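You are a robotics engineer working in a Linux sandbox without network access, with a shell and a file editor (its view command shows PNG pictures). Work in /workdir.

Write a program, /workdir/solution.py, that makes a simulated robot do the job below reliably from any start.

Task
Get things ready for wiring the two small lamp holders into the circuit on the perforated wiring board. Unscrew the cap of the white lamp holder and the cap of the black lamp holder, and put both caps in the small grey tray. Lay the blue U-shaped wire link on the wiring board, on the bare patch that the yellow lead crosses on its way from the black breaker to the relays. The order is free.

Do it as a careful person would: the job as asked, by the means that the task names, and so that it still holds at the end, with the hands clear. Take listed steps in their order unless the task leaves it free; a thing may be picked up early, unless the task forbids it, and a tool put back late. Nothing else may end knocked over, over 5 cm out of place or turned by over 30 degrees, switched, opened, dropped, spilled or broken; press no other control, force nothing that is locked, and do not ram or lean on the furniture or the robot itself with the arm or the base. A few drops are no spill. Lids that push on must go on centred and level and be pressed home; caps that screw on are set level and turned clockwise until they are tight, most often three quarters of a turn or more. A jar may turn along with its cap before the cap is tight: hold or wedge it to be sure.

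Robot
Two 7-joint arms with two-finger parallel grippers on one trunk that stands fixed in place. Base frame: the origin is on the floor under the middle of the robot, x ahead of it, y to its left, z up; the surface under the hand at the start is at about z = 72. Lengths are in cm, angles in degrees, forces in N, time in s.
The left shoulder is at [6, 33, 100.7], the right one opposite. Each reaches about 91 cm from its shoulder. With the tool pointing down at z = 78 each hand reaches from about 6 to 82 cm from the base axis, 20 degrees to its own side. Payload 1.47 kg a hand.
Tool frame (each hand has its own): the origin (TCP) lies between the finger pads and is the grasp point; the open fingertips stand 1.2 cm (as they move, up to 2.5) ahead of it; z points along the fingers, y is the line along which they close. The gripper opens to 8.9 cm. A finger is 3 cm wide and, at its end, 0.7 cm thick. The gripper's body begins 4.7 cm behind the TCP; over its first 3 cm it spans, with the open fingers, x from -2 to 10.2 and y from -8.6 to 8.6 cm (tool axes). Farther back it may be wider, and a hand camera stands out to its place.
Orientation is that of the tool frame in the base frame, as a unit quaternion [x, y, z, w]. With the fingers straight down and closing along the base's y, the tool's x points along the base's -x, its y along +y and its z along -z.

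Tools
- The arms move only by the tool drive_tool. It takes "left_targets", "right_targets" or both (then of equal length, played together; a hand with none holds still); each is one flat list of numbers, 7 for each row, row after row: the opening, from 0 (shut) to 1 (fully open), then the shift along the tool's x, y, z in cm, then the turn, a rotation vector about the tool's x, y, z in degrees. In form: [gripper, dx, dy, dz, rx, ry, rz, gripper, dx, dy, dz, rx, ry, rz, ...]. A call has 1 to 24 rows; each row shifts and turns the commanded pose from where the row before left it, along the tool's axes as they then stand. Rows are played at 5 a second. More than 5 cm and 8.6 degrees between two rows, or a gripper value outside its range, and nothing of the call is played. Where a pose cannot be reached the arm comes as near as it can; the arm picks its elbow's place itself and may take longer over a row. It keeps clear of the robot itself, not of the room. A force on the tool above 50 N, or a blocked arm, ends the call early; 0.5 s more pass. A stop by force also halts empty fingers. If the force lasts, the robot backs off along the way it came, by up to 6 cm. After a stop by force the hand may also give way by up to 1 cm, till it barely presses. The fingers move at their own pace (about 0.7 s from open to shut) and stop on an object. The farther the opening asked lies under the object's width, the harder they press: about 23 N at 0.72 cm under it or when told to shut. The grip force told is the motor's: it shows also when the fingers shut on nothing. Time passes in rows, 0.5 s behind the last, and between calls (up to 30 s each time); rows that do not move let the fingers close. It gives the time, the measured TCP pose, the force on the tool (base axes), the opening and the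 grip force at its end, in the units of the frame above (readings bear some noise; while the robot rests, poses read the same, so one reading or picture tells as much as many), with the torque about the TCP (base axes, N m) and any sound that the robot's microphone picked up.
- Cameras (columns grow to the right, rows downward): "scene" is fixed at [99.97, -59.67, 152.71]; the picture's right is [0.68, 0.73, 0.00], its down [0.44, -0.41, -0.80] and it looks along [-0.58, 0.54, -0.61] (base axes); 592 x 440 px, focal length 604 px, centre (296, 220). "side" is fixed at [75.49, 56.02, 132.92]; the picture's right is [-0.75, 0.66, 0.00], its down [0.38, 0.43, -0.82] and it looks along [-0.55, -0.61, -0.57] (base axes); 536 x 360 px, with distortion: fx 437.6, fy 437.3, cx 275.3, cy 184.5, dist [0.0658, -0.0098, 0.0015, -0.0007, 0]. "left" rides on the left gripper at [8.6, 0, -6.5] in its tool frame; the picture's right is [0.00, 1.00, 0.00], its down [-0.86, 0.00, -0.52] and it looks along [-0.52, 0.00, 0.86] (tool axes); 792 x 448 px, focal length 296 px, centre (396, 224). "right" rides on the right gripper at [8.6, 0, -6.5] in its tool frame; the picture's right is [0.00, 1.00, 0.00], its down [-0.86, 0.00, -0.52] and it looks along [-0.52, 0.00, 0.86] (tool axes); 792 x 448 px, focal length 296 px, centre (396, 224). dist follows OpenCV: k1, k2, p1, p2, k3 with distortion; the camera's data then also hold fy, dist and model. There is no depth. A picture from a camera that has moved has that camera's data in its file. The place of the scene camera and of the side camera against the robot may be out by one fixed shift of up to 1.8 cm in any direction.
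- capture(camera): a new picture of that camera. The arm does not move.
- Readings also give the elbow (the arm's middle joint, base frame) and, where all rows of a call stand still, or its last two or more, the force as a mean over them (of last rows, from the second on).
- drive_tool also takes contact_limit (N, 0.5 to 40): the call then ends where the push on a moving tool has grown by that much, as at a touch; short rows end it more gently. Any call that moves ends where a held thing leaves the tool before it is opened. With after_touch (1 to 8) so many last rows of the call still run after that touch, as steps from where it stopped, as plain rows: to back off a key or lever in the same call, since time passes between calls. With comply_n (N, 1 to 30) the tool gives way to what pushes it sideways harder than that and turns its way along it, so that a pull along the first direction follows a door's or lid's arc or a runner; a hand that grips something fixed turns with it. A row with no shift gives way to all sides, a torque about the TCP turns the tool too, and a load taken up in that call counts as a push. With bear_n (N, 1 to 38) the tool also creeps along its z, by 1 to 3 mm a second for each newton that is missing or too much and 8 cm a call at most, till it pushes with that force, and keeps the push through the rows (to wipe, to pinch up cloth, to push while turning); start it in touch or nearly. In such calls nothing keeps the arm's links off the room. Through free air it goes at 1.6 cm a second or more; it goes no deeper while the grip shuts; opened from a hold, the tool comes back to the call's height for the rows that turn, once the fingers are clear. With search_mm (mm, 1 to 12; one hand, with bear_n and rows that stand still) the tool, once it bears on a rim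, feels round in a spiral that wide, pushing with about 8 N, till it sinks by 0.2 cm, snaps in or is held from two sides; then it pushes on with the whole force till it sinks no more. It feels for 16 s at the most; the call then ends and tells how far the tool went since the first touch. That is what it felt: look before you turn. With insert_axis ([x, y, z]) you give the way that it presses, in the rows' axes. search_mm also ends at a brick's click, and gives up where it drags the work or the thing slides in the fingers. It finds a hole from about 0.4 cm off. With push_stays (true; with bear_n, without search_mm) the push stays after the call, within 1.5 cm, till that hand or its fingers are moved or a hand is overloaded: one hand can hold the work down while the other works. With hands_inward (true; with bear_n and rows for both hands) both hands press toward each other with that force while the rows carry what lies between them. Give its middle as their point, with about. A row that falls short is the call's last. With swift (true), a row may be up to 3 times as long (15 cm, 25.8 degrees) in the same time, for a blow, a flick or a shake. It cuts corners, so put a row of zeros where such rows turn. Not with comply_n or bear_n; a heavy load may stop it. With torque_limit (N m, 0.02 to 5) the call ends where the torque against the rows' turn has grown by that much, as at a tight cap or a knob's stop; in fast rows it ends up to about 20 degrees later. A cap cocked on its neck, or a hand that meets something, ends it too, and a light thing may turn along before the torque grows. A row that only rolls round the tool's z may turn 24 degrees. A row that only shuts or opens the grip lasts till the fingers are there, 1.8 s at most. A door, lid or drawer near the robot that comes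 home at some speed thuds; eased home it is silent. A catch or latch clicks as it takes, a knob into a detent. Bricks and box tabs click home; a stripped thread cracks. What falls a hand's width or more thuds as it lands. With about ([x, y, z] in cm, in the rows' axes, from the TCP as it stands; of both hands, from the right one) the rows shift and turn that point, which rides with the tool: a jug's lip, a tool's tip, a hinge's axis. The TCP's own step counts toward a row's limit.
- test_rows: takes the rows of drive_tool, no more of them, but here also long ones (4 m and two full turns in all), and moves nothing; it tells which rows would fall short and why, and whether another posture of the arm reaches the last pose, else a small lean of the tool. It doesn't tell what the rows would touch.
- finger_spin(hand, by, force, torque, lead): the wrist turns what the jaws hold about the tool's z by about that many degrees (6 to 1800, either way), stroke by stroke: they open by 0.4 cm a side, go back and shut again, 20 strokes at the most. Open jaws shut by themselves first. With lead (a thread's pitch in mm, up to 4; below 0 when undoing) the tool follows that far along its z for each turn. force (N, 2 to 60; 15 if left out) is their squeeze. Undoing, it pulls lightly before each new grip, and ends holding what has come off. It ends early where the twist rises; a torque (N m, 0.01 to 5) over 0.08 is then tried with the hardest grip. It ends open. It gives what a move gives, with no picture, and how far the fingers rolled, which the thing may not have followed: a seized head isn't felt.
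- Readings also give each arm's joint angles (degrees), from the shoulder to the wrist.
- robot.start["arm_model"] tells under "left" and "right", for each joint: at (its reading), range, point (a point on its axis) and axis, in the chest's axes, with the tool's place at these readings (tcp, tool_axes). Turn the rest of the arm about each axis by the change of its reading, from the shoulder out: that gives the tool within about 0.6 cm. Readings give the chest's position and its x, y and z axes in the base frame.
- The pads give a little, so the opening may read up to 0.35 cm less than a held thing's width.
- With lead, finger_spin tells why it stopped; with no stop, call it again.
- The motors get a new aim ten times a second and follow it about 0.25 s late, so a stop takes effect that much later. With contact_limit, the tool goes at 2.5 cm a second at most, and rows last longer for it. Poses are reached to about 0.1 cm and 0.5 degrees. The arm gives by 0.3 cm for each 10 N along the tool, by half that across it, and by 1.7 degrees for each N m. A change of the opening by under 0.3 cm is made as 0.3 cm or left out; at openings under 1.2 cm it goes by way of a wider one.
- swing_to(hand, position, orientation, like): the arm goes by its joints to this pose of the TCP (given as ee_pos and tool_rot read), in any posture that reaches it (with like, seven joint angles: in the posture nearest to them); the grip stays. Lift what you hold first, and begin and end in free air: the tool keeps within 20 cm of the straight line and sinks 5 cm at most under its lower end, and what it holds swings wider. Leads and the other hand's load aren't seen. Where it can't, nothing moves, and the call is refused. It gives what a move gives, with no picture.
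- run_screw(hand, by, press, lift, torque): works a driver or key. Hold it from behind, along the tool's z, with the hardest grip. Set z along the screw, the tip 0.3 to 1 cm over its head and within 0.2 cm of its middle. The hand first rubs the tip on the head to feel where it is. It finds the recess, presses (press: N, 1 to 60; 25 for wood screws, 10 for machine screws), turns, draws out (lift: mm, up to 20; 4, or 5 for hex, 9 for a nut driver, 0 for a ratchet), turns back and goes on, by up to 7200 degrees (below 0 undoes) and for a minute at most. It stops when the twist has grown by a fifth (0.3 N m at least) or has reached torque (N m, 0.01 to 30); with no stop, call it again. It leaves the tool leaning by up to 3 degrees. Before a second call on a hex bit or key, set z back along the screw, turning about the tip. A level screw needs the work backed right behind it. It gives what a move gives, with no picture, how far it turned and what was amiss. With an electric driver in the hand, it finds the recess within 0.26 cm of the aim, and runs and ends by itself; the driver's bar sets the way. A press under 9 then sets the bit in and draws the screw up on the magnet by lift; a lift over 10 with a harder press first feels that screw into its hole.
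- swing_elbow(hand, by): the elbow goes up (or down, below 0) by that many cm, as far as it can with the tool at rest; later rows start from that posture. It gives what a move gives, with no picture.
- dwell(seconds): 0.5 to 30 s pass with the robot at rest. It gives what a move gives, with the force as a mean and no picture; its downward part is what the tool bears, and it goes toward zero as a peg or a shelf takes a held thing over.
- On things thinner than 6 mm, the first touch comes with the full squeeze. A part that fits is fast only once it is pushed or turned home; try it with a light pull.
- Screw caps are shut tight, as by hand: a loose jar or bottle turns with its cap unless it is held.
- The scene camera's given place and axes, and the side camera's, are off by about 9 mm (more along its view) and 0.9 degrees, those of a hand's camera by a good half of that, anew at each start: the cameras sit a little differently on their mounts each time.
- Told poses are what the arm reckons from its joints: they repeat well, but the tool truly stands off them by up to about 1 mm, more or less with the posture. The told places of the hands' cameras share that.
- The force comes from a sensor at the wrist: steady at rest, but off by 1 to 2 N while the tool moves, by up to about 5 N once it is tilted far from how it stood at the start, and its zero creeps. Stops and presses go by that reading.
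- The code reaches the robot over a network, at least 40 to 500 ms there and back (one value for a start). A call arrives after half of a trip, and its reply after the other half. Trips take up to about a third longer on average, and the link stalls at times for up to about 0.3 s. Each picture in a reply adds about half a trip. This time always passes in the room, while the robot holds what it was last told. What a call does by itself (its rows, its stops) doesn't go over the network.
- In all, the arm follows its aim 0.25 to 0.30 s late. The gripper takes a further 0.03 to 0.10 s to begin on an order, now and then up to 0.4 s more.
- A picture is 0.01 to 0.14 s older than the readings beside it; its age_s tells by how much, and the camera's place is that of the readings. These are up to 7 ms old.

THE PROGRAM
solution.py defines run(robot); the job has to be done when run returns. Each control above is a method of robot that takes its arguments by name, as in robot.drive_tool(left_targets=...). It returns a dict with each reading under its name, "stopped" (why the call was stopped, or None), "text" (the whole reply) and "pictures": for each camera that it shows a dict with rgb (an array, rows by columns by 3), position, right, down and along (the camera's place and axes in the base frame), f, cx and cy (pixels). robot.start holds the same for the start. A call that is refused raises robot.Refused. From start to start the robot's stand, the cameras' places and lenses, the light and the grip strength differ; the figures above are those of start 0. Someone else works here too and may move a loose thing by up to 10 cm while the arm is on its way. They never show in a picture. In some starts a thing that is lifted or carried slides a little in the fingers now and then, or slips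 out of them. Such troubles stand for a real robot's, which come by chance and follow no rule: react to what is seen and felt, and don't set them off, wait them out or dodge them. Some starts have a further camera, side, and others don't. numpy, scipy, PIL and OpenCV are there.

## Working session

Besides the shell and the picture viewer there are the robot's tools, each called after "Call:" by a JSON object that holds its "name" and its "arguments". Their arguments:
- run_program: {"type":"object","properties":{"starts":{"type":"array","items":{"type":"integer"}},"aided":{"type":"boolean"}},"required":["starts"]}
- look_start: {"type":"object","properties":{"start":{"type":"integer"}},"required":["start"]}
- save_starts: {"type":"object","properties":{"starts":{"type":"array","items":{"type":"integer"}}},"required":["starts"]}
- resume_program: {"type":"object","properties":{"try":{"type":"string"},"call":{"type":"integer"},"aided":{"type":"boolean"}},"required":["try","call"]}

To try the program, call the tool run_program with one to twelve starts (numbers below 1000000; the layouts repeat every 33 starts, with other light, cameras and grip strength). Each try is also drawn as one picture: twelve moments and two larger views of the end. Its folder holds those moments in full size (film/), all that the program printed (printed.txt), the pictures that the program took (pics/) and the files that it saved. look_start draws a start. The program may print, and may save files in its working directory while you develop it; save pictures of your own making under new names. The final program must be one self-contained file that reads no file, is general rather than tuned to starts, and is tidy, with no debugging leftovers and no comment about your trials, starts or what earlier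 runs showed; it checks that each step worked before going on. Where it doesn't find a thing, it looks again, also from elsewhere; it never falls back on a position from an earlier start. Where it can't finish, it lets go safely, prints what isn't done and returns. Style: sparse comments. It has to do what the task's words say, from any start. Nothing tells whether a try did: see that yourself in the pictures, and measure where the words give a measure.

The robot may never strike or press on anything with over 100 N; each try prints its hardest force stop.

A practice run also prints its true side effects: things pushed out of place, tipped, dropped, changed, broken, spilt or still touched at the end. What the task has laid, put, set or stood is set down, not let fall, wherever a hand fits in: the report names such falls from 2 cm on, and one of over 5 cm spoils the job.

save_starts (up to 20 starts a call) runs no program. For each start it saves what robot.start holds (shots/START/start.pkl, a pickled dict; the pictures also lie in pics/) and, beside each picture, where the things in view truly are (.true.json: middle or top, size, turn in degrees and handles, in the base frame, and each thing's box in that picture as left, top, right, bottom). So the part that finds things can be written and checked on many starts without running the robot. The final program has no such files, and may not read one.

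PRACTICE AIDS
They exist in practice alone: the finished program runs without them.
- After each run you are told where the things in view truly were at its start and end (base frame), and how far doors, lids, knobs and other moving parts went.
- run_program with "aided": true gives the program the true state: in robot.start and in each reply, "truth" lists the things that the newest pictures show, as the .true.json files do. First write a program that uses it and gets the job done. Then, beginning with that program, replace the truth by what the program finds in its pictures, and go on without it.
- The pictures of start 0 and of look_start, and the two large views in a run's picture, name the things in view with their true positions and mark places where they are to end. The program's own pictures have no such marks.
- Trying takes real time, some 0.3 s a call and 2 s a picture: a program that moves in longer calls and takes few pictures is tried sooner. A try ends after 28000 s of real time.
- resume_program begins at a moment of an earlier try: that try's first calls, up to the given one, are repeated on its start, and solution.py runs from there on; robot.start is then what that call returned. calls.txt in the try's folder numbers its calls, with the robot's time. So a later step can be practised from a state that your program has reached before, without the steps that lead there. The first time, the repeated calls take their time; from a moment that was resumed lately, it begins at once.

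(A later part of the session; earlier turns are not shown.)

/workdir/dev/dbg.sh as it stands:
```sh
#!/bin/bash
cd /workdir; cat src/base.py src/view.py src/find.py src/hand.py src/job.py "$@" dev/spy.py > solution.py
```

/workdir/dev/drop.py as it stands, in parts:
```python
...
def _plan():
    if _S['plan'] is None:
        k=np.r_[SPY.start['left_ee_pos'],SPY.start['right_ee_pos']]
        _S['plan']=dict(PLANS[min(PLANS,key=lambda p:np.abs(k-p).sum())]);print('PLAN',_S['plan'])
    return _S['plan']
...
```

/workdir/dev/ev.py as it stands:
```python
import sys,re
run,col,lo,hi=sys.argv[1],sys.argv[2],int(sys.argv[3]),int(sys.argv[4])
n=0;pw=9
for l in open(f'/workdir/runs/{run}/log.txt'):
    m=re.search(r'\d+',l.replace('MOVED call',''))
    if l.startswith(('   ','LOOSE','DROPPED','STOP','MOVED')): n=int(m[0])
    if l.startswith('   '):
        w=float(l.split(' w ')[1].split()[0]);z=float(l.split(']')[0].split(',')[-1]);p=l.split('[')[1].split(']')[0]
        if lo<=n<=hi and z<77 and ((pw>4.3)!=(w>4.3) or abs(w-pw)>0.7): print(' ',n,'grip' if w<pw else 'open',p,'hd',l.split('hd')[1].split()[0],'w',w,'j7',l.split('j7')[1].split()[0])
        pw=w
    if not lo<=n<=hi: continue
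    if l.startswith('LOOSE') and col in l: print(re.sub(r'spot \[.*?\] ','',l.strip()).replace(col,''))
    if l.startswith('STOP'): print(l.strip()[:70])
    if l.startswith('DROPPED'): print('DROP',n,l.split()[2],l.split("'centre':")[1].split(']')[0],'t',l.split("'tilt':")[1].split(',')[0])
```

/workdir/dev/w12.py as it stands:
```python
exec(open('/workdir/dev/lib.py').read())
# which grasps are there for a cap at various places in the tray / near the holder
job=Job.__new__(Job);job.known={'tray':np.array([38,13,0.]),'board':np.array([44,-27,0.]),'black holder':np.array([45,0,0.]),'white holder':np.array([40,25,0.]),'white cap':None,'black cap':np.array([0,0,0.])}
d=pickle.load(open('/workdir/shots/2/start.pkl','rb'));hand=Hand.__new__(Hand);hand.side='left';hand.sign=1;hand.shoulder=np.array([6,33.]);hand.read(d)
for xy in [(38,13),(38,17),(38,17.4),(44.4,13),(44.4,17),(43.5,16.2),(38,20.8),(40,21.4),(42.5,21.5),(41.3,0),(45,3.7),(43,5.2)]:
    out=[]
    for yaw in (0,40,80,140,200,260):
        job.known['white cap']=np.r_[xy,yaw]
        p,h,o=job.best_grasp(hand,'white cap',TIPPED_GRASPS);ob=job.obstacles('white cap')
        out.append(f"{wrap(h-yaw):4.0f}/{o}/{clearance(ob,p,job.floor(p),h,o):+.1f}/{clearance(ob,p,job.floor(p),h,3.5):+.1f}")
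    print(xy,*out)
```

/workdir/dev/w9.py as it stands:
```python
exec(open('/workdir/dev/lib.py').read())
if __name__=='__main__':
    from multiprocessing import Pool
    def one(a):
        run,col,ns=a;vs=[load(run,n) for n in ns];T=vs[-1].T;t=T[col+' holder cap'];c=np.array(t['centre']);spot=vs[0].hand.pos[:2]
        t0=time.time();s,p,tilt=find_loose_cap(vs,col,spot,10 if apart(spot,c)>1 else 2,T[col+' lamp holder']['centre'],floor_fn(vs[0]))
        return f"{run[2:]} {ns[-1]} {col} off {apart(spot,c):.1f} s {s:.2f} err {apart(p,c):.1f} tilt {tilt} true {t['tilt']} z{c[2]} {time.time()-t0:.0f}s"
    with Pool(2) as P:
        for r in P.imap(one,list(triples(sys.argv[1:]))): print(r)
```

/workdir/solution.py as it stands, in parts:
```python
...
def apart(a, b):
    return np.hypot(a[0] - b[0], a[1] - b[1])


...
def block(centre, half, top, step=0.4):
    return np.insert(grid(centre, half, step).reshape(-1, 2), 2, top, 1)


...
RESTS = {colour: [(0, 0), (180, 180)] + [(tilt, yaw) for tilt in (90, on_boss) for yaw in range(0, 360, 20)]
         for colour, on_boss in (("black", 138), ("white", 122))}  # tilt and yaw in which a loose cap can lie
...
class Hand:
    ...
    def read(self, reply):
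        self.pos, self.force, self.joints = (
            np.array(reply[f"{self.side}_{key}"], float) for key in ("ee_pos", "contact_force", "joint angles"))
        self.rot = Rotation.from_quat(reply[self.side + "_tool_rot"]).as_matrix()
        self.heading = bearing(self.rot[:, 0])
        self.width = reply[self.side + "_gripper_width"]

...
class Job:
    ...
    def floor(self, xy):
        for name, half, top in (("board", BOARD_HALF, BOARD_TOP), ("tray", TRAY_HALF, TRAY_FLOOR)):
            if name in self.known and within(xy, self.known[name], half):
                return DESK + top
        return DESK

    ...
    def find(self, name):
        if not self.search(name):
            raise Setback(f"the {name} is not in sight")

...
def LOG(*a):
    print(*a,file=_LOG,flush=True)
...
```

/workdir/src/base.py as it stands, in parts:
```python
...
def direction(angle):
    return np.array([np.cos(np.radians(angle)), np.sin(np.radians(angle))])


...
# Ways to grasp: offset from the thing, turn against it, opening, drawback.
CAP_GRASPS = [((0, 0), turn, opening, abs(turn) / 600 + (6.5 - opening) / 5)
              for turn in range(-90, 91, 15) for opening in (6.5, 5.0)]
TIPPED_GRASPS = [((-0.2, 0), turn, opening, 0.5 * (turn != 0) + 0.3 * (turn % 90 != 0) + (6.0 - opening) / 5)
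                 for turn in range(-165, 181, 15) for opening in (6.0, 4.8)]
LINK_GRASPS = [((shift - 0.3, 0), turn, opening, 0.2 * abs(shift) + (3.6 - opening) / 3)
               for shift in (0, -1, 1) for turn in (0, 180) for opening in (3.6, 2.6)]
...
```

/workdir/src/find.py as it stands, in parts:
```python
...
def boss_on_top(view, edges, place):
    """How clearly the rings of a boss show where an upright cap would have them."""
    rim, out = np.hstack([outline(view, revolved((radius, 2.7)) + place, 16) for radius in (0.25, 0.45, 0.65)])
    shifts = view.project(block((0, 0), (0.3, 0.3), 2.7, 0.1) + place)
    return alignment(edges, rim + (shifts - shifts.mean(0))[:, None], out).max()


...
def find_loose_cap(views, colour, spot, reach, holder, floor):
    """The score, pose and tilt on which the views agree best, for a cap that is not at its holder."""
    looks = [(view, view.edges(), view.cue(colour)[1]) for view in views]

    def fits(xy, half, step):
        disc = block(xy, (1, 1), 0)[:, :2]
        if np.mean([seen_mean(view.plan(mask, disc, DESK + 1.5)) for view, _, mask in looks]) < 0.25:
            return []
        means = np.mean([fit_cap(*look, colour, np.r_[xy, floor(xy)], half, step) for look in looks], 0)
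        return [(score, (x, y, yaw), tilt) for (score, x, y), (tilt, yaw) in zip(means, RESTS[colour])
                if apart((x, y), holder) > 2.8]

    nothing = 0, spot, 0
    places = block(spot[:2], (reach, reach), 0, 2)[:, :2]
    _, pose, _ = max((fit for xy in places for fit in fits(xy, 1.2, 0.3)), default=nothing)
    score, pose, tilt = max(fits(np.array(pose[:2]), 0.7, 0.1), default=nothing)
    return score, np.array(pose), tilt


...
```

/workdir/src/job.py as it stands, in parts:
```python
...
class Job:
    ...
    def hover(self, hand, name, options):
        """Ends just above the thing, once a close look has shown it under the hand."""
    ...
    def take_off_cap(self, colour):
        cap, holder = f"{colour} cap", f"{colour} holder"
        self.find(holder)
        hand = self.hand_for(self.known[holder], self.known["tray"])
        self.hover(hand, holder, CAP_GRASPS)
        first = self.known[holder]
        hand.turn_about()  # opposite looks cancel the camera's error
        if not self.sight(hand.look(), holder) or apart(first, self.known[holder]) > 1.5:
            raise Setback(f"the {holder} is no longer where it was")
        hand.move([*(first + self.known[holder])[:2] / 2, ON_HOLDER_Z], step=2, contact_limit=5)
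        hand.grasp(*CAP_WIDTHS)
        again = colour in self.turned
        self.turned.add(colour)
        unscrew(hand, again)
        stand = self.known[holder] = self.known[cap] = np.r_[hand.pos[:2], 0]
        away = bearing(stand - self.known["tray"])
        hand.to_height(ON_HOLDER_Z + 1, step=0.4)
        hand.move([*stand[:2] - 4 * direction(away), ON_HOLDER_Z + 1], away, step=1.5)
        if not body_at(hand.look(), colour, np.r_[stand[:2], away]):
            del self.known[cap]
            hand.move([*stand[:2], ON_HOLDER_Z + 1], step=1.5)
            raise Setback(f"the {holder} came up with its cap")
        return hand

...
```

```bash
cd /workdir && python3 - <<'E'
def sub(f,a,b):
    s=open(f).read(); assert s.count(a)==1,(f,a,s.count(a)); open(f,'w').write(s.replace(a,b))
sub('src/find.py','''    nothing = 0, spot, 0
    places = block(spot[:2], (reach, reach), 0, 2)[:, :2]
    _, pose, _ = max((fit for xy in places for fit in fits(xy, 1.2, 0.3)), default=nothing)
    score, pose, tilt = max(fits(np.array(pose[:2]), 0.7, 0.1), default=nothing)
    return score, np.array(pose), tilt
''','''    nothing = 0, spot[:2], 0, 0
    places = block(spot[:2], (reach, reach), 0, 2)[:, :2]
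    _, xy, _, _ = max((fit for xy in places for fit in fits(xy, 1.2, 0.3)), default=nothing)
    score, xy, tilt, yaw = max(fits(np.array(xy), 0.7, 0.1), default=nothing)
    place = np.r_[xy, floor(np.array(xy))]
    if tilt == 0 and np.mean([boss_on_top(view, edges, place) for view, edges, _ in looks]) < 0.45:
        tilt = yaw = 180
    return score, np.r_[xy, yaw], tilt
''')
sub('src/find.py','''        return [(score, (x, y, yaw), tilt) for (score, x, y), (tilt, yaw) in zip(means, RESTS[colour])
                if apart((x, y), holder) > 2.8]''','''        return [(score, (x, y), *rest) for (score, x, y), rest in zip(means, RESTS[colour]) if apart((x, y), holder) > 2.8]''')
E
export OMP_NUM_THREADS=1; timeout 300 python3 dev/w9.py '021_start2' | awk '{k=$3" "$11" true"$13" "($9<0.8?"ok":"OFF"); c[k]++; if(!(k in m)||$7<m[k])m[k]=$7} END{for(k in c)print k,c[k],m[k]}' | sort; dev/dbg.sh dev/drop.py && python3 -m py_compile solution.py && echo ok
```

```text
black 138 true138 ok 1 0.80
black 138 true139 ok 2 0.75
black 180 true180 ok 2 0.88
white 0 true0 ok 2 0.95
white 90 true90 ok 4 0.72
ok
```

Call:
{"name": "run_program", "arguments": {"starts": [2,4,5,8], "aided": true}}

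```text
start 2: the program ran to its end; ended at 1249 s after 691 calls; force stops 0; side effects: none; picture: runs/023_start2/film.png
truly, at the start (base frame, cm): blue wire link middle [32.3, 3.0, 72.1], turned 0.0 degrees; free corner of the practice board top [46.5, -20.0, 73.6], turned -90.0 degrees; white lamp holder middle [40.0, 25.0, 73.7], turned -90.0 degrees; black lamp holder middle [45.0, 0.0, 73.7], turned -90.0 degrees; first relay dial cover middle [49.3, -25.3, 81.4], turned to -0.0 degrees (shut 0.0, open 110.0); first relay current dial middle [49.5, -25.4, 81.1], turned to 0.0 degrees (shut 0.0, open 126.0); first relay test button middle [49.5, -26.7, 81.4], slid to -0.0 (shut 0.0, open 0.2); first relay reset button middle [48.9, -27.9, 81.2], slid to -0.0 (shut 0.0, open 0.2); feed lead relay end middle [47.0, -25.0, 79.6], turned -3.0 degrees; second relay dial cover middle [49.1, -30.0, 81.4], turned to -0.0 degrees (shut 0.0, open 110.0); second relay current dial middle [49.2, -30.1, 81.1], turned to 63.0 degrees (shut 0.0, open 126.0); second relay test button middle [49.3, -31.4, 81.4], slid to -0.0 (shut 0.0, open 0.2); second relay reset button middle [48.6, -32.6, 81.2], slid to -0.0 (shut 0.0, open 0.2); yellow feed lead middle [42.0, -18.7, 77.0]; breaker lever middle [38.1, -19.4, 76.9], turned to -22.0 degrees (shut -22.0, open 22.0); white holder cap middle [40.0, 25.0, 76.8], turned -90.0 degrees
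truly, at the end (base frame, cm): blue wire link middle [48.4, -19.5, 73.7], turned 89.0 degrees; free corner of the practice board top [46.5, -20.0, 73.6], turned -90.0 degrees; white lamp holder middle [40.1, 24.9, 73.7], turned -86.0 degrees; black lamp holder middle [44.8, 0.3, 73.7], turned -86.0 degrees; second relay dial cover middle [49.1, -30.0, 81.4], turned to -0.0 degrees (shut 0.0, open 110.0); green rocker switch middle [38.1, -28.7, 75.4], turned to -8.0 degrees (shut -8.0, open 8.0); first relay dial cover middle [49.3, -25.3, 81.4], turned to -0.0 degrees (shut 0.0, open 110.0); red switch lead middle [39.3, -25.9, 74.2]; red switch lead end middle [37.4, -23.4, 74.5], turned 91.0 degrees; breaker lever middle [38.1, -19.4, 76.9], turned to -22.0 degrees (shut -22.0, open 22.0); wiring practice board middle [44.0, -27.0, 76.6], turned -90.0 degrees; yellow feed lead middle [42.0, -18.7, 77.0]; white charging cable middle [50.1, 34.9, 74.9]; white charger middle [54.0, 46.9, 77.1], turned -77.0 degrees; feed lead breaker end middle [37.2, -16.0, 74.5], turned -89.0 degrees; black lamp cord middle [34.6, 60.1, 73.8]
truly, parts that move: first relay dial cover turns from 0 (shut) to 110 (open) degrees: -0 at the start, -0 to -0 on the way, -0 at the end; first relay current dial turns from 0 (shut) to 126 (open) degrees: 0 at the start, 0 to 0 on the way, 0 at the end; first relay test button slides from 0 (shut) to 2 (open) mm: -0 at the start, -0 to -0 on the way, -0 at the end; first relay reset button slides from 0 (shut) to 2 (open) mm: -0 at the start, -0 to -0 on the way, -0 at the end; second relay dial cover turns from 0 (shut) to 110 (open) degrees: -0 at the start, -0 to -0 on the way, -0 at the end; second relay current dial turns from 0 (shut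) to 126 (open) degrees: 63 at the start, 63 to 63 on the way, 63 at the end; second relay test button slides from 0 (shut) to 2 (open) mm: -0 at the start, -0 to -0 on the way, -0 at the end; second relay reset button slides from 0 (shut) to 2 (open) mm: -0 at the start, -0 to -0 on the way, -0 at the end
PLAN {'black': [2.0, 9], 'white': [2, 7]}
Setback: stopped in row 5 (right hand): the held thing left the tool; the commanded pose is now the measured one
Setback: harness drop
Setback: harness drop
Setback: harness drop
Setback: stopped in row 5 (left hand): the held thing left the tool; the commanded pose is now the measured one
Setback: harness drop
Done.

start 4: the program ran to its end; ended at 1393 s after 744 calls; force stops 0; side effects: none; picture: runs/023_start4/film.png
truly, at the start (base frame, cm): blue wire link middle [32.3, -2.0, 72.1], turned 0.0 degrees; free corner of the practice board top [46.5, -25.0, 73.6], turned -90.0 degrees; white lamp holder middle [40.0, 20.0, 73.7], turned -90.0 degrees; black lamp holder middle [45.0, -5.0, 73.7], turned -90.0 degrees; first relay dial cover middle [49.3, -30.3, 81.4], turned to -0.0 degrees (shut 0.0, open 110.0); first relay current dial middle [49.5, -30.3, 81.1], turned to 0.0 degrees (shut 0.0, open 126.0); first relay test button middle [49.5, -31.7, 81.4], slid to -0.0 (shut 0.0, open 0.2); first relay reset button middle [48.9, -32.9, 81.2], slid to -0.0 (shut 0.0, open 0.2); feed lead relay end middle [47.0, -30.0, 79.6], turned -3.0 degrees; second relay dial cover middle [49.1, -35.0, 81.4], turned to -0.0 degrees (shut 0.0, open 110.0); second relay current dial middle [49.2, -35.1, 81.1], turned to 63.0 degrees (shut 0.0, open 126.0); second relay test button middle [49.3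, -36.4, 81.4], slid to -0.0 (shut 0.0, open 0.2); yellow feed lead middle [42.0, -23.6, 77.0]; second relay reset button middle [48.7, -37.6, 81.2], slid to -0.0 (shut 0.0, open 0.2); first relay first lower screw middle [45.9, -29.9, 76.2], turned to 0.0 degrees (shut 0.0, open 540.0); breaker lever middle [38.1, -24.4, 76.9], turned to -22.0 degrees (shut -22.0, open 22.0)
truly, at the end (base frame, cm): blue wire link middle [48.6, -24.2, 73.7], turned 90.0 degrees; free corner of the practice board top [46.5, -25.0, 73.6], turned -90.0 degrees; white lamp holder middle [40.0, 20.1, 73.7], turned -86.0 degrees; black lamp holder middle [45.0, -5.2, 73.7], turned -80.0 degrees; second relay dial cover middle [49.1, -35.0, 81.4], turned to -0.0 degrees (shut 0.0, open 110.0); green rocker switch middle [38.1, -33.7, 75.4], turned to -8.0 degrees (shut -8.0, open 8.0); first relay dial cover middle [49.3, -30.3, 81.4], turned to -0.0 degrees (shut 0.0, open 110.0); breaker lever middle [38.1, -24.4, 76.9], turned to -22.0 degrees (shut -22.0, open 22.0); breaker front load screw middle [37.4, -27.6, 75.1], turned to 0.0 degrees (shut 0.0, open 540.0); red switch lead end middle [37.4, -28.4, 74.5], turned 91.0 degrees; breaker rear load screw middle [39.0, -27.6, 75.1], turned to 0.0 degrees (shut 0.0, open 540.0); red switch lead middle [39.3, -30.9, 74.2]; yellow feed lead middle [42.0, -23.6, 77.0]; wiring practice board middle [44.0, -32.0, 76.6], turned -90.0 degrees; feed lead breaker end middle [37.2, -21.0, 74.5], turned -89.0 degrees; black lamp cord middle [34.6, 55.1, 73.8]
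truly, parts that move: first relay dial cover turns from 0 (shut) to 110 (open) degrees: -0 at the start, -0 to -0 on the way, -0 at the end; first relay current dial turns from 0 (shut) to 126 (open) degrees: 0 at the start, 0 to 0 on the way, 0 at the end; first relay test button slides from 0 (shut) to 2 (open) mm: -0 at the start, -0 to -0 on the way, -0 at the end; first relay reset button slides from 0 (shut) to 2 (open) mm: -0 at the start, -0 to -0 on the way, -0 at the end; second relay dial cover turns from 0 (shut) to 110 (open) degrees: -0 at the start, -0 to -0 on the way, -0 at the end; second relay current dial turns from 0 (shut) to 126 (open) degrees: 63 at the start, 63 to 63 on the way, 63 at the end; second relay test button slides from 0 (shut) to 2 (open) mm: -0 at the start, -0 to -0 on the way, -0 at the end; second relay reset button slides from 0 (shut) to 2 (open) mm: -0 at the start, -0 to -0 on the way, -0 at the end
PLAN {'black': [7.3, 7], 'white': [6, 5]}
Setback: harness drop
Setback: harness drop
Setback: harness drop
Setback: stopped in row 3 (left hand): the force on the tool changed by as much as was asked; the commanded pose now lies on the row's line, as far along as the tool got
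Setback: stopped in row 3 (left hand): the force on the tool changed by as much as was asked; the commanded pose now lies on the row's line, as far along as the tool got
Setback: stopped in row 3 (left hand): the force on the tool changed by as much as was asked; the commanded pose now lies on the row's line, as far along as the tool got
Setback: stopped in row 3 (left hand): the force on the tool changed by as much as was asked; the commanded pose now lies on the row's line, as far along as the tool got
Setback: stopped in row 3 (left hand): the force on the tool changed by as much as was asked; the commanded pose now lies on the row's line, as far along as the tool got
Setback: harness drop
Done.

start 5: the program ran to its end; ended at 1244 s after 812 calls; force stops 0; side effects: holder white/cap tipped; picture: runs/023_start5/film.png
truly, at the start (base frame, cm): blue wire link middle [32.3, 3.0, 72.1], turned 0.0 degrees; free corner of the practice board top [46.5, -20.0, 73.6], turned -90.0 degrees; white lamp holder middle [40.0, 25.0, 73.7], turned -90.0 degrees; black lamp holder middle [45.0, 0.0, 73.7], turned -90.0 degrees; first relay dial cover middle [49.3, -25.3, 81.4], turned to -0.0 degrees (shut 0.0, open 110.0); first relay current dial middle [49.5, -25.4, 81.1], turned to 0.0 degrees (shut 0.0, open 126.0); first relay test button middle [49.5, -26.7, 81.4], slid to -0.0 (shut 0.0, open 0.2); first relay reset button middle [48.9, -27.9, 81.2], slid to -0.0 (shut 0.0, open 0.2); feed lead relay end middle [47.0, -25.0, 79.6], turned -3.0 degrees; second relay dial cover middle [49.1, -30.0, 81.4], turned to -0.0 degrees (shut 0.0, open 110.0); second relay current dial middle [49.2, -30.1, 81.1], turned to 63.0 degrees (shut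 0.0, open 126.0); second relay test button middle [49.3, -31.4, 81.4], slid to -0.0 (shut 0.0, open 0.2); yellow feed lead middle [42.0, -18.7, 77.0]; second relay reset button middle [48.6, -32.6, 81.2], slid to -0.0 (shut 0.0, open 0.2); breaker lever middle [38.1, -19.4, 76.9], turned to -22.0 degrees (shut -22.0, open 22.0); white holder cap middle [40.0, 25.0, 76.8], turned -90.0 degrees
truly, at the end (base frame, cm): blue wire link middle [48.7, -19.3, 73.7], turned 90.0 degrees; free corner of the practice board top [46.5, -20.0, 73.6], turned -90.0 degrees; white lamp holder middle [40.0, 25.0, 73.7], turned -88.0 degrees; black lamp holder middle [45.0, 0.3, 73.7], turned -81.0 degrees; second relay reset button middle [48.6, -32.6, 81.2], slid to -0.0 (shut 0.0, open 0.2); second relay test button middle [49.3, -31.4, 81.4], slid to -0.0 (shut 0.0, open 0.2); second relay dial cover middle [49.1, -30.0, 81.4], turned to -0.0 degrees (shut 0.0, open 110.0); green rocker switch middle [38.1, -28.7, 75.4], turned to -8.0 degrees (shut -8.0, open 8.0); first relay reset button middle [48.9, -27.9, 81.2], slid to -0.0 (shut 0.0, open 0.2); first relay test button middle [49.5, -26.7, 81.4], slid to -0.0 (shut 0.0, open 0.2); first relay dial cover middle [49.3, -25.3, 81.4], turned to -0.0 degrees (shut 0.0, open 110.0); first relay current dial middle [49.5, -25.4, 81.1], turned to 0.0 degrees (shut 0.0, open 126.0); red switch lead middle [39.3, -25.9, 74.2]; red switch lead end middle [37.4, -23.4, 74.5], turned 91.0 degrees; breaker lever middle [38.1, -19.4, 76.9], turned to -22.0 degrees (shut -22.0, open 22.0); wiring practice board middle [44.0, -27.0, 76.6], turned -90.0 degrees
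truly, parts that move: first relay dial cover turns from 0 (shut) to 110 (open) degrees: -0 at the start, -0 to -0 on the way, -0 at the end; first relay current dial turns from 0 (shut) to 126 (open) degrees: 0 at the start, 0 to 0 on the way, 0 at the end; first relay test button slides from 0 (shut) to 2 (open) mm: -0 at the start, -0 to -0 on the way, -0 at the end; first relay reset button slides from 0 (shut) to 2 (open) mm: -0 at the start, -0 to -0 on the way, -0 at the end; second relay dial cover turns from 0 (shut) to 110 (open) degrees: -0 at the start, -0 to -0 on the way, -0 at the end; second relay current dial turns from 0 (shut) to 126 (open) degrees: 63 at the start, 63 to 63 on the way, 63 at the end; second relay test button slides from 0 (shut) to 2 (open) mm: -0 at the start, -0 to -0 on the way, -0 at the end; second relay reset button slides from 0 (shut) to 2 (open) mm: -0 at the start, -0 to -0 on the way, -0 at the end
PLAN {'black': [8, 6], 'white': [8, 8]}
Setback: harness drop
Setback: harness drop
Setback: harness drop
Setback: stopped in row 3 (left hand): the force on the tool changed by as much as was asked; the commanded pose now lies on the row's line, as far along as the tool got
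Setback: stopped in row 3 (left hand): the force on the tool changed by as much as was asked; the commanded pose now lies on the row's line, as far along as the tool got
Setback: stopped in row 3 (left hand): the force on the tool changed by as much as was asked; the commanded pose now lies on the row's line, as far along as the tool got
Setback: stopped in row 3 (left hand): the force on the tool changed by as much as was asked; the commanded pose now lies on the row's line, as far along as the tool got
Setback: stopped in row 3 (left hand): the force on the tool changed by as much as was asked; the commanded pose now lies on the row's line, as far along as the tool got
Setback: the fingers would pinch the tray's wall
Setback: stopped in row 3 (left hand): the force on the tool changed by as much as was asked; the commanded pose now lies on the row's line, as far along as the tool got
Setback: stopped in row 3 (left hand): the force on the tool changed by as much as was asked; the commanded pose now lies on the row's line, as far along as the tool got
Setback: stopped in row 3 (left hand): the force on the tool changed by as much as was asked; the commanded pose now lies on the row's line, as far along as the tool got
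Setback: stopped in row 3 (left hand): the force on the tool changed by as much as was asked; the commanded pose now lies on the row's line, as far along as the tool got
Setback: the fingers would pinch the tray's wall
Setback: the fingers would pinch the tray's wall
Setback: the fingers would pinch the tray's wall
Setback: the fingers would pinch the tray's wall
Setback: the fingers would pinch the tray's wall
Setback: stopped in row 3 (left hand): the force on the tool changed by as much as was asked; the commanded pose now lies on the row's line, as far along as the tool got
Setback: the fingers would pinch the tray's wall
Setback: the fingers would pinch the tray's wall
Setback: the fingers would pinch the tray's wall
Not done: the white cap in the tray

start 8: the program ran to its end; ended at 1002 s after 616 calls; force stops 0; side effects: none; picture: runs/023_start8/film.png
truly, at the start (base frame, cm): blue wire link middle [32.3, 3.0, 72.1], turned 0.0 degrees; free corner of the practice board top [46.5, -20.0, 73.6], turned -90.0 degrees; white lamp holder middle [40.0, 25.0, 73.7], turned -90.0 degrees; black lamp holder middle [45.0, 0.0, 73.7], turned -90.0 degrees; white holder cap middle [40.0, 25.0, 76.8], turned -90.0 degrees; first relay dial cover middle [49.3, -25.3, 81.4], turned to -0.0 degrees (shut 0.0, open 110.0); breaker lever middle [38.1, -19.4, 76.9], turned to -22.0 degrees (shut -22.0, open 22.0); yellow feed lead middle [42.0, -18.6, 77.0]; feed lead relay end middle [47.0, -25.0, 79.6], turned -3.0 degrees; first relay test button middle [49.5, -26.7, 81.4], slid to -0.0 (shut 0.0, open 0.2); first relay reset button middle [48.9, -27.9, 81.2], slid to -0.0 (shut 0.0, open 0.2); feed lead breaker end middle [37.2,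 -16.0, 74.5], turned -89.0 degrees; black holder cap middle [45.0, 0.0, 76.8], turned -90.0 degrees; second relay dial cover middle [49.1, -30.0, 81.4], turned to -0.0 degrees (shut 0.0, open 110.0); second relay test button middle [49.3, -31.4, 81.4], slid to -0.0 (shut 0.0, open 0.2); narrow black wire link middle [38.0, 15.2, 72.5], turned 33.0 degrees
truly, at the end (base frame, cm): blue wire link middle [48.6, -19.5, 73.7], turned 91.0 degrees; free corner of the practice board top [46.5, -20.0, 73.6], turned -90.0 degrees; white lamp holder middle [40.1, 25.1, 73.7], turned -87.0 degrees; black lamp holder middle [44.9, 0.4, 73.7], turned -87.0 degrees; second relay reset button middle [48.7, -32.6, 81.2], slid to -0.0 (shut 0.0, open 0.2); second relay test button middle [49.3, -31.4, 81.4], slid to -0.0 (shut 0.0, open 0.2); second relay dial cover middle [49.1, -30.0, 81.4], turned to -0.0 degrees (shut 0.0, open 110.0); green rocker switch middle [38.1, -28.7, 75.4], turned to -8.0 degrees (shut -8.0, open 8.0); first relay reset button middle [48.9, -27.9, 81.2], slid to -0.0 (shut 0.0, open 0.2); first relay test button middle [49.5, -26.7, 81.4], slid to -0.0 (shut 0.0, open 0.2); first relay dial cover middle [49.3, -25.3, 81.4], turned to -0.0 degrees (shut 0.0, open 110.0); first relay current dial middle [49.5, -25.3, 81.1], turned to 0.0 degrees (shut 0.0, open 126.0); red switch lead middle [39.3, -25.9, 74.2]; red switch lead end middle [37.4, -23.4, 74.5], turned 91.0 degrees; breaker lever middle [38.1, -19.4, 76.9], turned to -22.0 degrees (shut -22.0, open 22.0); wiring practice board middle [44.0, -27.0, 76.6], turned -90.0 degrees
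truly, parts that move: first relay dial cover turns from 0 (shut) to 110 (open) degrees: -0 at the start, -0 to -0 on the way, -0 at the end; breaker lever turns from -22 (shut) to 22 (open) degrees: -22 at the start, -22 to -22 on the way, -22 at the end; first relay test button slides from 0 (shut) to 2 (open) mm: -0 at the start, -0 to -0 on the way, -0 at the end; first relay reset button slides from 0 (shut) to 2 (open) mm: -0 at the start, -0 to -0 on the way, -0 at the end; second relay dial cover turns from 0 (shut) to 110 (open) degrees: -0 at the start, -0 to -0 on the way, -0 at the end; second relay test button slides from 0 (shut) to 2 (open) mm: -0 at the start, -0 to -0 on the way, -0 at the end; second relay reset button slides from 0 (shut) to 2 (open) mm: -0 at the start, -0 to -0 on the way, -0 at the end; green rocker switch turns from -8 (shut) to 8 (open) degrees: -8 at the start, -8 to -8 on the way, -8 at the end
PLAN {'black': [3.3, 5], 'white': [7, 7]}
Setback: harness drop
Setback: harness drop
Setback: harness drop
Setback: harness drop
Done.
```

```bash
cd /workdir && for s in 2 4 5 8; do echo -n "S$s: "; grep -E "^LOOSE|^DROPPED" runs/023_start$s/log.txt | awk '/^DROP/{printf "| %s ",$3;p=""} /^LOOSE/{k=$(NF-3)$(NF-2)$NF; if(k!=p)printf "%s ",$NF; p=k}'; echo; done; python3 dev/ev.py 023_start5 white 400 560 | head -8;  grep -B1 -E "^STOP.*row 3 " runs/023_start5/log.txt | grep left | head -0; for s in 5 4; do awk '/^STOP.*row 3 /{getline; print}' runs/023_start$s/log.txt | cut -c1-135 | head -5; done; grep "^END.*cap" runs/023_start5/log.txt; python3 dev/ev.py 023_start4 white 400 600 | grep -E "LOOSE" | head -2
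```

```text
S2: | black t180 t180 t138 t0 | black t0 | white t123 t122 t122 t122 t0 | white t0 
S4: | black t90 t97 t0 | black t0 | white t122 t122 t90 t90 t0 | white t0 
S5: | black t138 t138 t0 | black t0 | white t127 t127 t127 t127 t127 
S8: | black t180 t180 t138 t0 | black t0 | white t122 t90 t0 | white t0 
LOOSE 405  s 0.80 pose [ 38.2  17.3 140. ] tilt 122 | true [38.1, 17.2, 73.7] t127
STOP 410 stopped in row 3 (left hand): the force on the tool changed b
LOOSE 428  s 0.75 pose [ 38.4  17.3 140. ] tilt 122 | true [38.2, 17.2, 73.7] t127
STOP 433 stopped in row 3 (left hand): the force on the tool changed b
LOOSE 451  s 0.75 pose [ 38.4  17.3 140. ] tilt 122 | true [38.2, 17.2, 73.7] t127
STOP 456 stopped in row 3 (left hand): the force on the tool changed b
LOOSE 474  s 0.73 pose [ 38.4  17.3 140. ] tilt 122 | true [38.2, 17.2, 73.7] t127
STOP 477 stopped in row 3 (left hand): the force on the tool changed b
   410 left [38.46, 17.22, 76.22] hd 95 w 5.99 F [-0.8, 0.0, 2.1] Tz 0.01 j7 71.7 wc [38.1, 17.2, 73.7] y78.0 t127
   433 left [38.56, 17.22, 76.23] hd 95 w 5.99 F [-0.7, 0.0, 2.3] Tz 0.02 j7 73.8 wc [38.2, 17.2, 73.7] y78.0 t127
   456 left [38.52, 17.22, 76.51] hd 80 w 4.76 F [0.1, 0.3, 1.7] Tz 0.02 j7 63.9 wc [38.2, 17.2, 73.7] y78.0 t127
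   477 left [38.59, 17.15, 76.27] hd 95 w 5.99 F [-0.5, -0.4, 2.0] Tz 0.01 j7 79.4 wc [38.3, 17.2, 73.7] y78.0 t127
   500 left [38.63, 17.25, 76.49] hd 80 w 4.79 F [-0.3, 0.4, 1.7] Tz 0.02 j7 73.0 wc [38.3, 17.2, 73.7] y78.0 t127
   431 left [38.29, 15.51, 76.28] hd -85 w 6.01 F [0.7, -0.3, 1.8] Tz 0.0 j7 -58.3 wc [38.3, 15.5, 73.3] y103.0 t122
   454 left [38.3, 15.48, 76.24] hd -84 w 6.01 F [0.3, -0.9, 0.5] Tz -0.01 j7 -58.4 wc [38.3, 15.5, 73.3] y103.0 t122
   478 left [38.36, 15.44, 76.47] hd -100 w 4.8 F [-0.5, -0.5, 2.1] Tz -0.01 j7 -73.6 wc [38.3, 15.5, 73.3] y103.0 t122
   501 left [38.34, 15.48, 76.27] hd -85 w 5.95 F [0.3, -0.7, 1.4] Tz -0.01 j7 -58.6 wc [38.3, 15.5, 73.3] y103.0 t122
   525 left [38.22, 15.58, 76.46] hd -100 w 4.84 F [0.2, -1.0, 1.7] Tz -0.01 j7 -73.4 wc [38.3, 15.5, 73.3] y103.0 t122
END black holder cap [40.4, 13.0, 73.7] 1.0 0
END white holder cap [38.5, 17.1, 73.7] 78.0 127
LOOSE 426  s 0.84 pose [ 38.4  15.4 320. ] tilt 122 | true [38.3, 15.5, 73.3] t122
LOOSE 449  s 0.84 pose [ 38.4  15.3 320. ] tilt 122 | true [38.3, 15.5, 73.3] t122
```

```bash
cd /workdir && python3 - <<'E'
def sub(f,a,b):
    s=open(f).read(); assert s.count(a)==1,(f,a,s.count(a)); open(f,'w').write(s.replace(a,b))
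s=open('src/base.py').read()
a=s.index('CAP_GRASPS = ');b=s.index('LINK_GRASPS = ')
s=s[:a]+'''HOLDER_GRASPS = [((0, 0), turn, opening, abs(turn) / 600 + (6.5 - opening) / 5)
                 for turn in range(-90, 91, 15) for opening in (6.5, 5.0)]
CAP_GRASPS = [(shift * direction(turn) - (0.2, 0), turn, opening,
               0.2 * abs(shift) + 0.5 * (turn != 0) + 0.2 * (turn % 90 != 0) + (6.0 - opening) / 5)
              for shift in (0, -0.8, 0.8) for turn in range(-165, 181, 15) for opening in (6.0, 4.8)]
'''+s[b:]
open('src/base.py','w').write(s)
sub('src/job.py','self.hover(hand, holder, CAP_GRASPS)','self.hover(hand, holder, HOLDER_GRASPS)')
sub('src/job.py','TIPPED_GRASPS','CAP_GRASPS')
E
sed -i 's/TIPPED_GRASPS/CAP_GRASPS/; s/job=Job.__new__(Job);/job=Job.__new__(Job);job.failed_grasps=[];/' dev/w12.py; python3 dev/w12.py | cut -c1-150; sed -n '/def look_round/,$p' src/job.py
```

```text
(38, 13)    0/6.0/+1.0/+1.0    0/6.0/+1.0/+1.0    0/6.0/+1.0/+1.0 -180/6.0/+1.0/+1.0    0/6.0/+0.9/+1.0    0/6.0/+1.0/+1.0
(38, 17)  -90/6.0/+1.0/+1.0 -135/6.0/+0.7/+0.8    0/6.0/+0.4/+0.6  135/6.0/+0.7/+0.8   75/6.0/+0.5/+0.6    0/6.0/+0.1/+0.3
(38, 17.4)  -90/6.0/+0.6/+0.6 -135/6.0/+0.4/+0.4    0/6.0/+0.1/+0.3  135/6.0/+0.4/+0.4   75/6.0/+0.2/+0.3   15/6.0/+0.1/+0.1
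(44.4, 13)    0/6.0/+1.0/+1.0  -45/6.0/+0.8/+0.9  -75/6.0/+0.7/+0.8 -135/6.0/+0.5/+0.6  165/6.0/+0.5/+0.6  105/6.0/+0.6/+0.7
(44.4, 17)   45/4.8/-0.9/-0.5    0/4.8/-1.0/-0.7  -30/4.8/-0.9/-0.6  -90/4.8/-1.1/-0.8 -150/4.8/-1.1/-0.8  150/4.8/-0.9/-0.6
(43.5, 16.2) -120/4.8/-0.4/+0.0    0/4.8/-0.4/-0.1  -30/4.8/-0.3/-0.0  -90/4.8/-0.5/-0.2 -150/4.8/-0.5/-0.1  150/4.8/-0.4/-0.1
(38, 20.8)  -90/6.0/+0.2/+0.2 -135/6.0/-0.2/-0.2    0/6.0/-0.0/-0.0  120/6.0/-0.1/-0.1   75/6.0/-0.1/+0.0   15/6.0/-0.1/-0.1
(40, 21.4)  -90/6.0/-0.0/-0.0 -135/6.0/-0.2/-0.2    0/6.0/-0.2/-0.2  135/6.0/-0.2/-0.2   75/4.8/-0.2/-0.2   15/4.8/-0.1/-0.1
(42.5, 21.5)  -90/6.0/+0.1/+0.1 -120/6.0/+0.0/+0.1 -165/6.0/-0.0/-0.0  135/6.0/-0.1/-0.1   90/4.8/-0.1/+0.0   15/6.0/-0.0/+0.0
(41.3, 0)    0/6.0/+0.8/+0.8  -45/6.0/+0.7/+0.7  -90/6.0/+0.5/+0.5 -135/6.0/+0.4/+0.4    0/6.0/+0.2/+0.2   90/6.0/+0.5/+0.5
(45, 3.7)  -90/6.0/+0.6/+0.6 -120/6.0/+0.4/+0.4    0/6.0/+0.3/+0.3  135/6.0/+0.4/+0.4   75/6.0/+0.6/+0.6    0/6.0/-0.0/+0.2
(43, 5.2)  -90/6.0/+0.5/+0.5 -120/6.0/+0.5/+0.6 -165/6.0/+0.5/+0.5  135/6.0/+0.5/+0.5   75/6.0/+0.6/+0.6    0/6.0/+0.1/+0.3
    def look_round(self, colour, spot):
        """Whether the cap was found loose near the spot, judged from three sides and at last from right above."""
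        cap, reach = f"{colour} cap", 10
        for _ in range(3):
            hand = self.hand_for(spot)
            hand.opening = FULL_OPENING
            hand.travel(spot, DESK + 14)
            views = []
            for angle in -120, 0, 120:
                hand.set_wrist(angle)
                views.append(hand.look())
            score, pose, tilt = find_loose_cap(views, colour, spot, reach, self.known[f"{colour} holder"], self.floor)
            LOOSE(colour, spot, score, pose, tilt)
            if score < 0.55:
                return False
            if apart(pose, spot) < 2:
                self.known[cap], self.tilt[cap] = pose, tilt
                return True
            spot, reach = pose, 2
        return False

    def lies_loose(self, colour):
        cap, holder = f"{colour} cap", f"{colour} holder"
        if cap not in self.known:
            return False
        if self.look_round(colour, self.known[cap]):
            return True
        return not self.survey(self.known[holder], holder) and any(self.look_round(colour, spot) for spot in LOOKOUTS)

    def pick_up(self, hand, xy, heading):
        if clearance(placed(TRAY_WALLS, self.known["tray"]), xy, self.floor(xy), heading, 3.5) < -0.6:
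            raise Setback("the fingers would pinch the tray's wall")
        hand.travel(xy, DESK + 8, heading)
        hand.to_height(self.floor(xy) + 3.0, step=2, contact_limit=5)
        hand.grasp(2.3, 4.2)
        hand.lean = 0

    def stand_up(self, cap):
        """Lays a tipped cap on free desk with its boss towards the robot; one that lies so is turned upright."""
        hand, other = self.hands
        other.park()
        pose, obstacles = self.known[cap], self.obstacles(cap)
        lane = np.linspace((34, self.known["board"][1]), (34, self.known["tray"][1]), 80)
        spot = max(lane, key=lambda xy: clearance(obstacles, xy, DESK - 3.2, 0, 4) - 10 * (self.floor(xy) - DESK))
        xy, heading, hand.opening = self.best_grasp(hand, cap, CAP_GRASPS)
        righting = apart(pose, spot) < 3 and heading == pose[2] and abs(heading - 180) < 30
        hand.lean = -35 * righting
        self.pick_up(hand, xy, heading)
        self.carry(hand, cap, spot, heading - pose[2] + 180)
        if righting:
            hand.lean = 15 if self.tilt[cap] == 180 else 62  # from upside down it takes two goes
            hand.move(hand.pos)
        hand.let_go()

    def take_off_cap(self, colour):
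        cap, holder = f"{colour} cap", f"{colour} holder"
        self.find(holder)
        hand = self.hand_for(self.known[holder], self.known["tray"])
        self.hover(hand, holder, HOLDER_GRASPS)
        first = self.known[holder]
        hand.turn_about()  # opposite looks cancel the camera's error
        if not self.sight(hand.look(), holder) or apart(first, self.known[holder]) > 1.5:
            raise Setback(f"the {holder} is no longer where it was")
        hand.move([*(first + self.known[holder])[:2] / 2, ON_HOLDER_Z], step=2, contact_limit=5)
        hand.grasp(*CAP_WIDTHS)
        again = colour in self.turned
        self.turned.add(colour)
        unscrew(hand, again)
        stand = self.known[holder] = self.known[cap] = np.r_[hand.pos[:2], 0]
        away = bearing(stand - self.known["tray"])
        hand.to_height(ON_HOLDER_Z + 1, step=0.4)
        hand.move([*stand[:2] - 4 * direction(away), ON_HOLDER_Z + 1], away, step=1.5)
        if not body_at(hand.look(), colour, np.r_[stand[:2], away]):
            del self.known[cap]
            hand.move([*stand[:2], ON_HOLDER_Z + 1], step=1.5)
            raise Setback(f"the {holder} came up with its cap")
        return hand

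    def cap_to_tray(self, colour):
        """True if the cap is seen in the tray; otherwise makes one attempt to put it there."""
        cap = f"{colour} cap"
        self.find("tray")
        hand = self.hand_for(self.known["tray"])
        hand.travel(self.known["tray"][:2] - (2, 0), TRAVEL_Z)
        view = hand.look()
        self.sight(view, "tray")
        SIGHT(cap, find_cap_in_tray(view, colour, self.known["tray"]), 0.55, 'in tray') if cap in self.set_down else 0
        if cap in self.set_down and self.note(cap, find_cap_in_tray(view, colour, self.known["tray"]), 0.55):
            return True
        self.set_down.discard(cap)
        others = [pose for name, pose in self.known.items() if name.endswith("cap") and name != cap]
        spot = free_spot(view, self.known["tray"], others)
        if not self.lies_loose(colour):
            hand = self.take_off_cap(colour)
        elif self.tilt[cap]:
            self.stand_up(cap)
            return False
        else:
            hand = self.hand_for(self.known[cap], self.known["tray"])
            xy, heading, hand.opening = self.best_grasp(hand, cap, CAP_GRASPS)
            self.pick_up(hand, xy, heading)
        for _ in range(3):
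            tray = self.known["tray"]
            self.carry(hand, cap, tray[:2] + 2.5 * direction(wrap(tray[2], 180)), wrap(tray[2], 180))
            if not self.sight(hand.look(), "tray"):
                low = hand.pos[2]
                hand.to_height(SURVEY_Z)
                self.sight(hand.look(), "tray")
                hand.to_height(low, contact_limit=5)
            elif apart(tray, self.known["tray"]) < 2:
                break
        else:
            raise Setback("the tray is not under the hand")
        tray = self.known["tray"]
        self.carry(hand, cap, beside(tray, spot), wrap(tray[2], 180))
        if hand.let_go():
            self.set_down.add(cap)
        return False

    def link_to_board(self):
        """True if the link is seen on the bare patch; otherwise makes one attempt to lay it there."""
        name = "blue link"
        self.find("board")
        self.find(name)
        link, board = self.known[name], self.known["board"]
        if within(beside(link, grid((0, 0), (1.6, 0.8), 1.6)), board, PATCH_HALF, PATCH_CENTRE):
            return True
        hand = self.hand_for(link, beside(board, PATCH_CENTRE))
        self.hover(hand, name, LINK_GRASPS)
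        link = self.known[name]
        hand.to_height(self.floor(link) + 3.6, step=2, contact_limit=5)
        hand.lower_to_touch(DESK + 1.5)
        hand.grasp(0.8, 3.8)
        # on the side of the patch that the lead leaves free, entered from the board's edge
        ahead = (link[:2] - hand.pos[:2]) @ direction(hand.heading)
        goal = np.array([4.1 + 0.3 * hand.width, 7.5 - 0.5 * ahead])
        if apart(link, beside(board, goal)) > 12:
            self.carry(hand, name, beside(board, goal + [0, 9.5]), board[2] + 90)
        self.carry(hand, name, beside(board, goal), board[2] + 90, contact_limit=5)
        hand.let_go()
        return False

    def attempt(self, step, *arguments):
        try:
            for hand in self.hands:
                hand.let_go()
            return step(*arguments)
        except (Setback, self.robot.Refused) as trouble:
            print("Setback:", trouble)
            self.failed_grasps += [(hand.pos, hand.heading) for hand in self.hands if hand.pos[2] < DESK + 6]
            return False

    def stand_clear(self):
        for hand in self.hands:
            hand.park()
        return True


def run(robot):
    job = Job(robot)
    steps = {"the blue link on the wiring board": (job.link_to_board,),
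             "the black cap in the tray": (job.cap_to_tray, "black"),
             "the white cap in the tray": (job.cap_to_tray, "white"),
             "the hands clear": (job.stand_clear,)}
    for _ in range(2):  # the second round checks that everything still holds
        undone = [goal for goal, step in steps.items() if not any(job.attempt(*step) for _ in range(10))]
    print("Not done: " + "; ".join(undone) if undone else "Done.")
```

```bash
cd /workdir && python3 dev/mkdrop.py "{5:dict(black=[8,6],white=[8,8]),9:dict(black=[0],white=[0],link=[12]),10:dict(shift=1,link=[20]),11:dict(shift=1,black='skip',link=[3]),12:dict(black=[5,4],white=[4.5,10],link=[24])}" && cat >> dev/drop.py <<'E'
_rng=np.random.default_rng(5);_done=set()
def _shift(job,name,key):
    if _plan().get('shift') and key not in _done:
        _done.add(key);job.known[name]=job.known[name]+[*_rng.uniform(6,10)*direction(_rng.uniform(0,360)),_rng.uniform(-20,20)];LOG('SHIFT',name,job.known[name])
_hover=Job.hover
def hover(self,hand,name,options):
    _shift(self,name,name);_hover(self,hand,name,options)
Job.hover=hover
_take=Job.take_off_cap
def take(self,colour):
    h=_take(self,colour);_shift(self,'tray',colour);return h
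Job.take_off_cap=take
E
dev/dbg.sh dev/drop.py && python3 -m py_compile solution.py && echo ok
```

```text
ok
```

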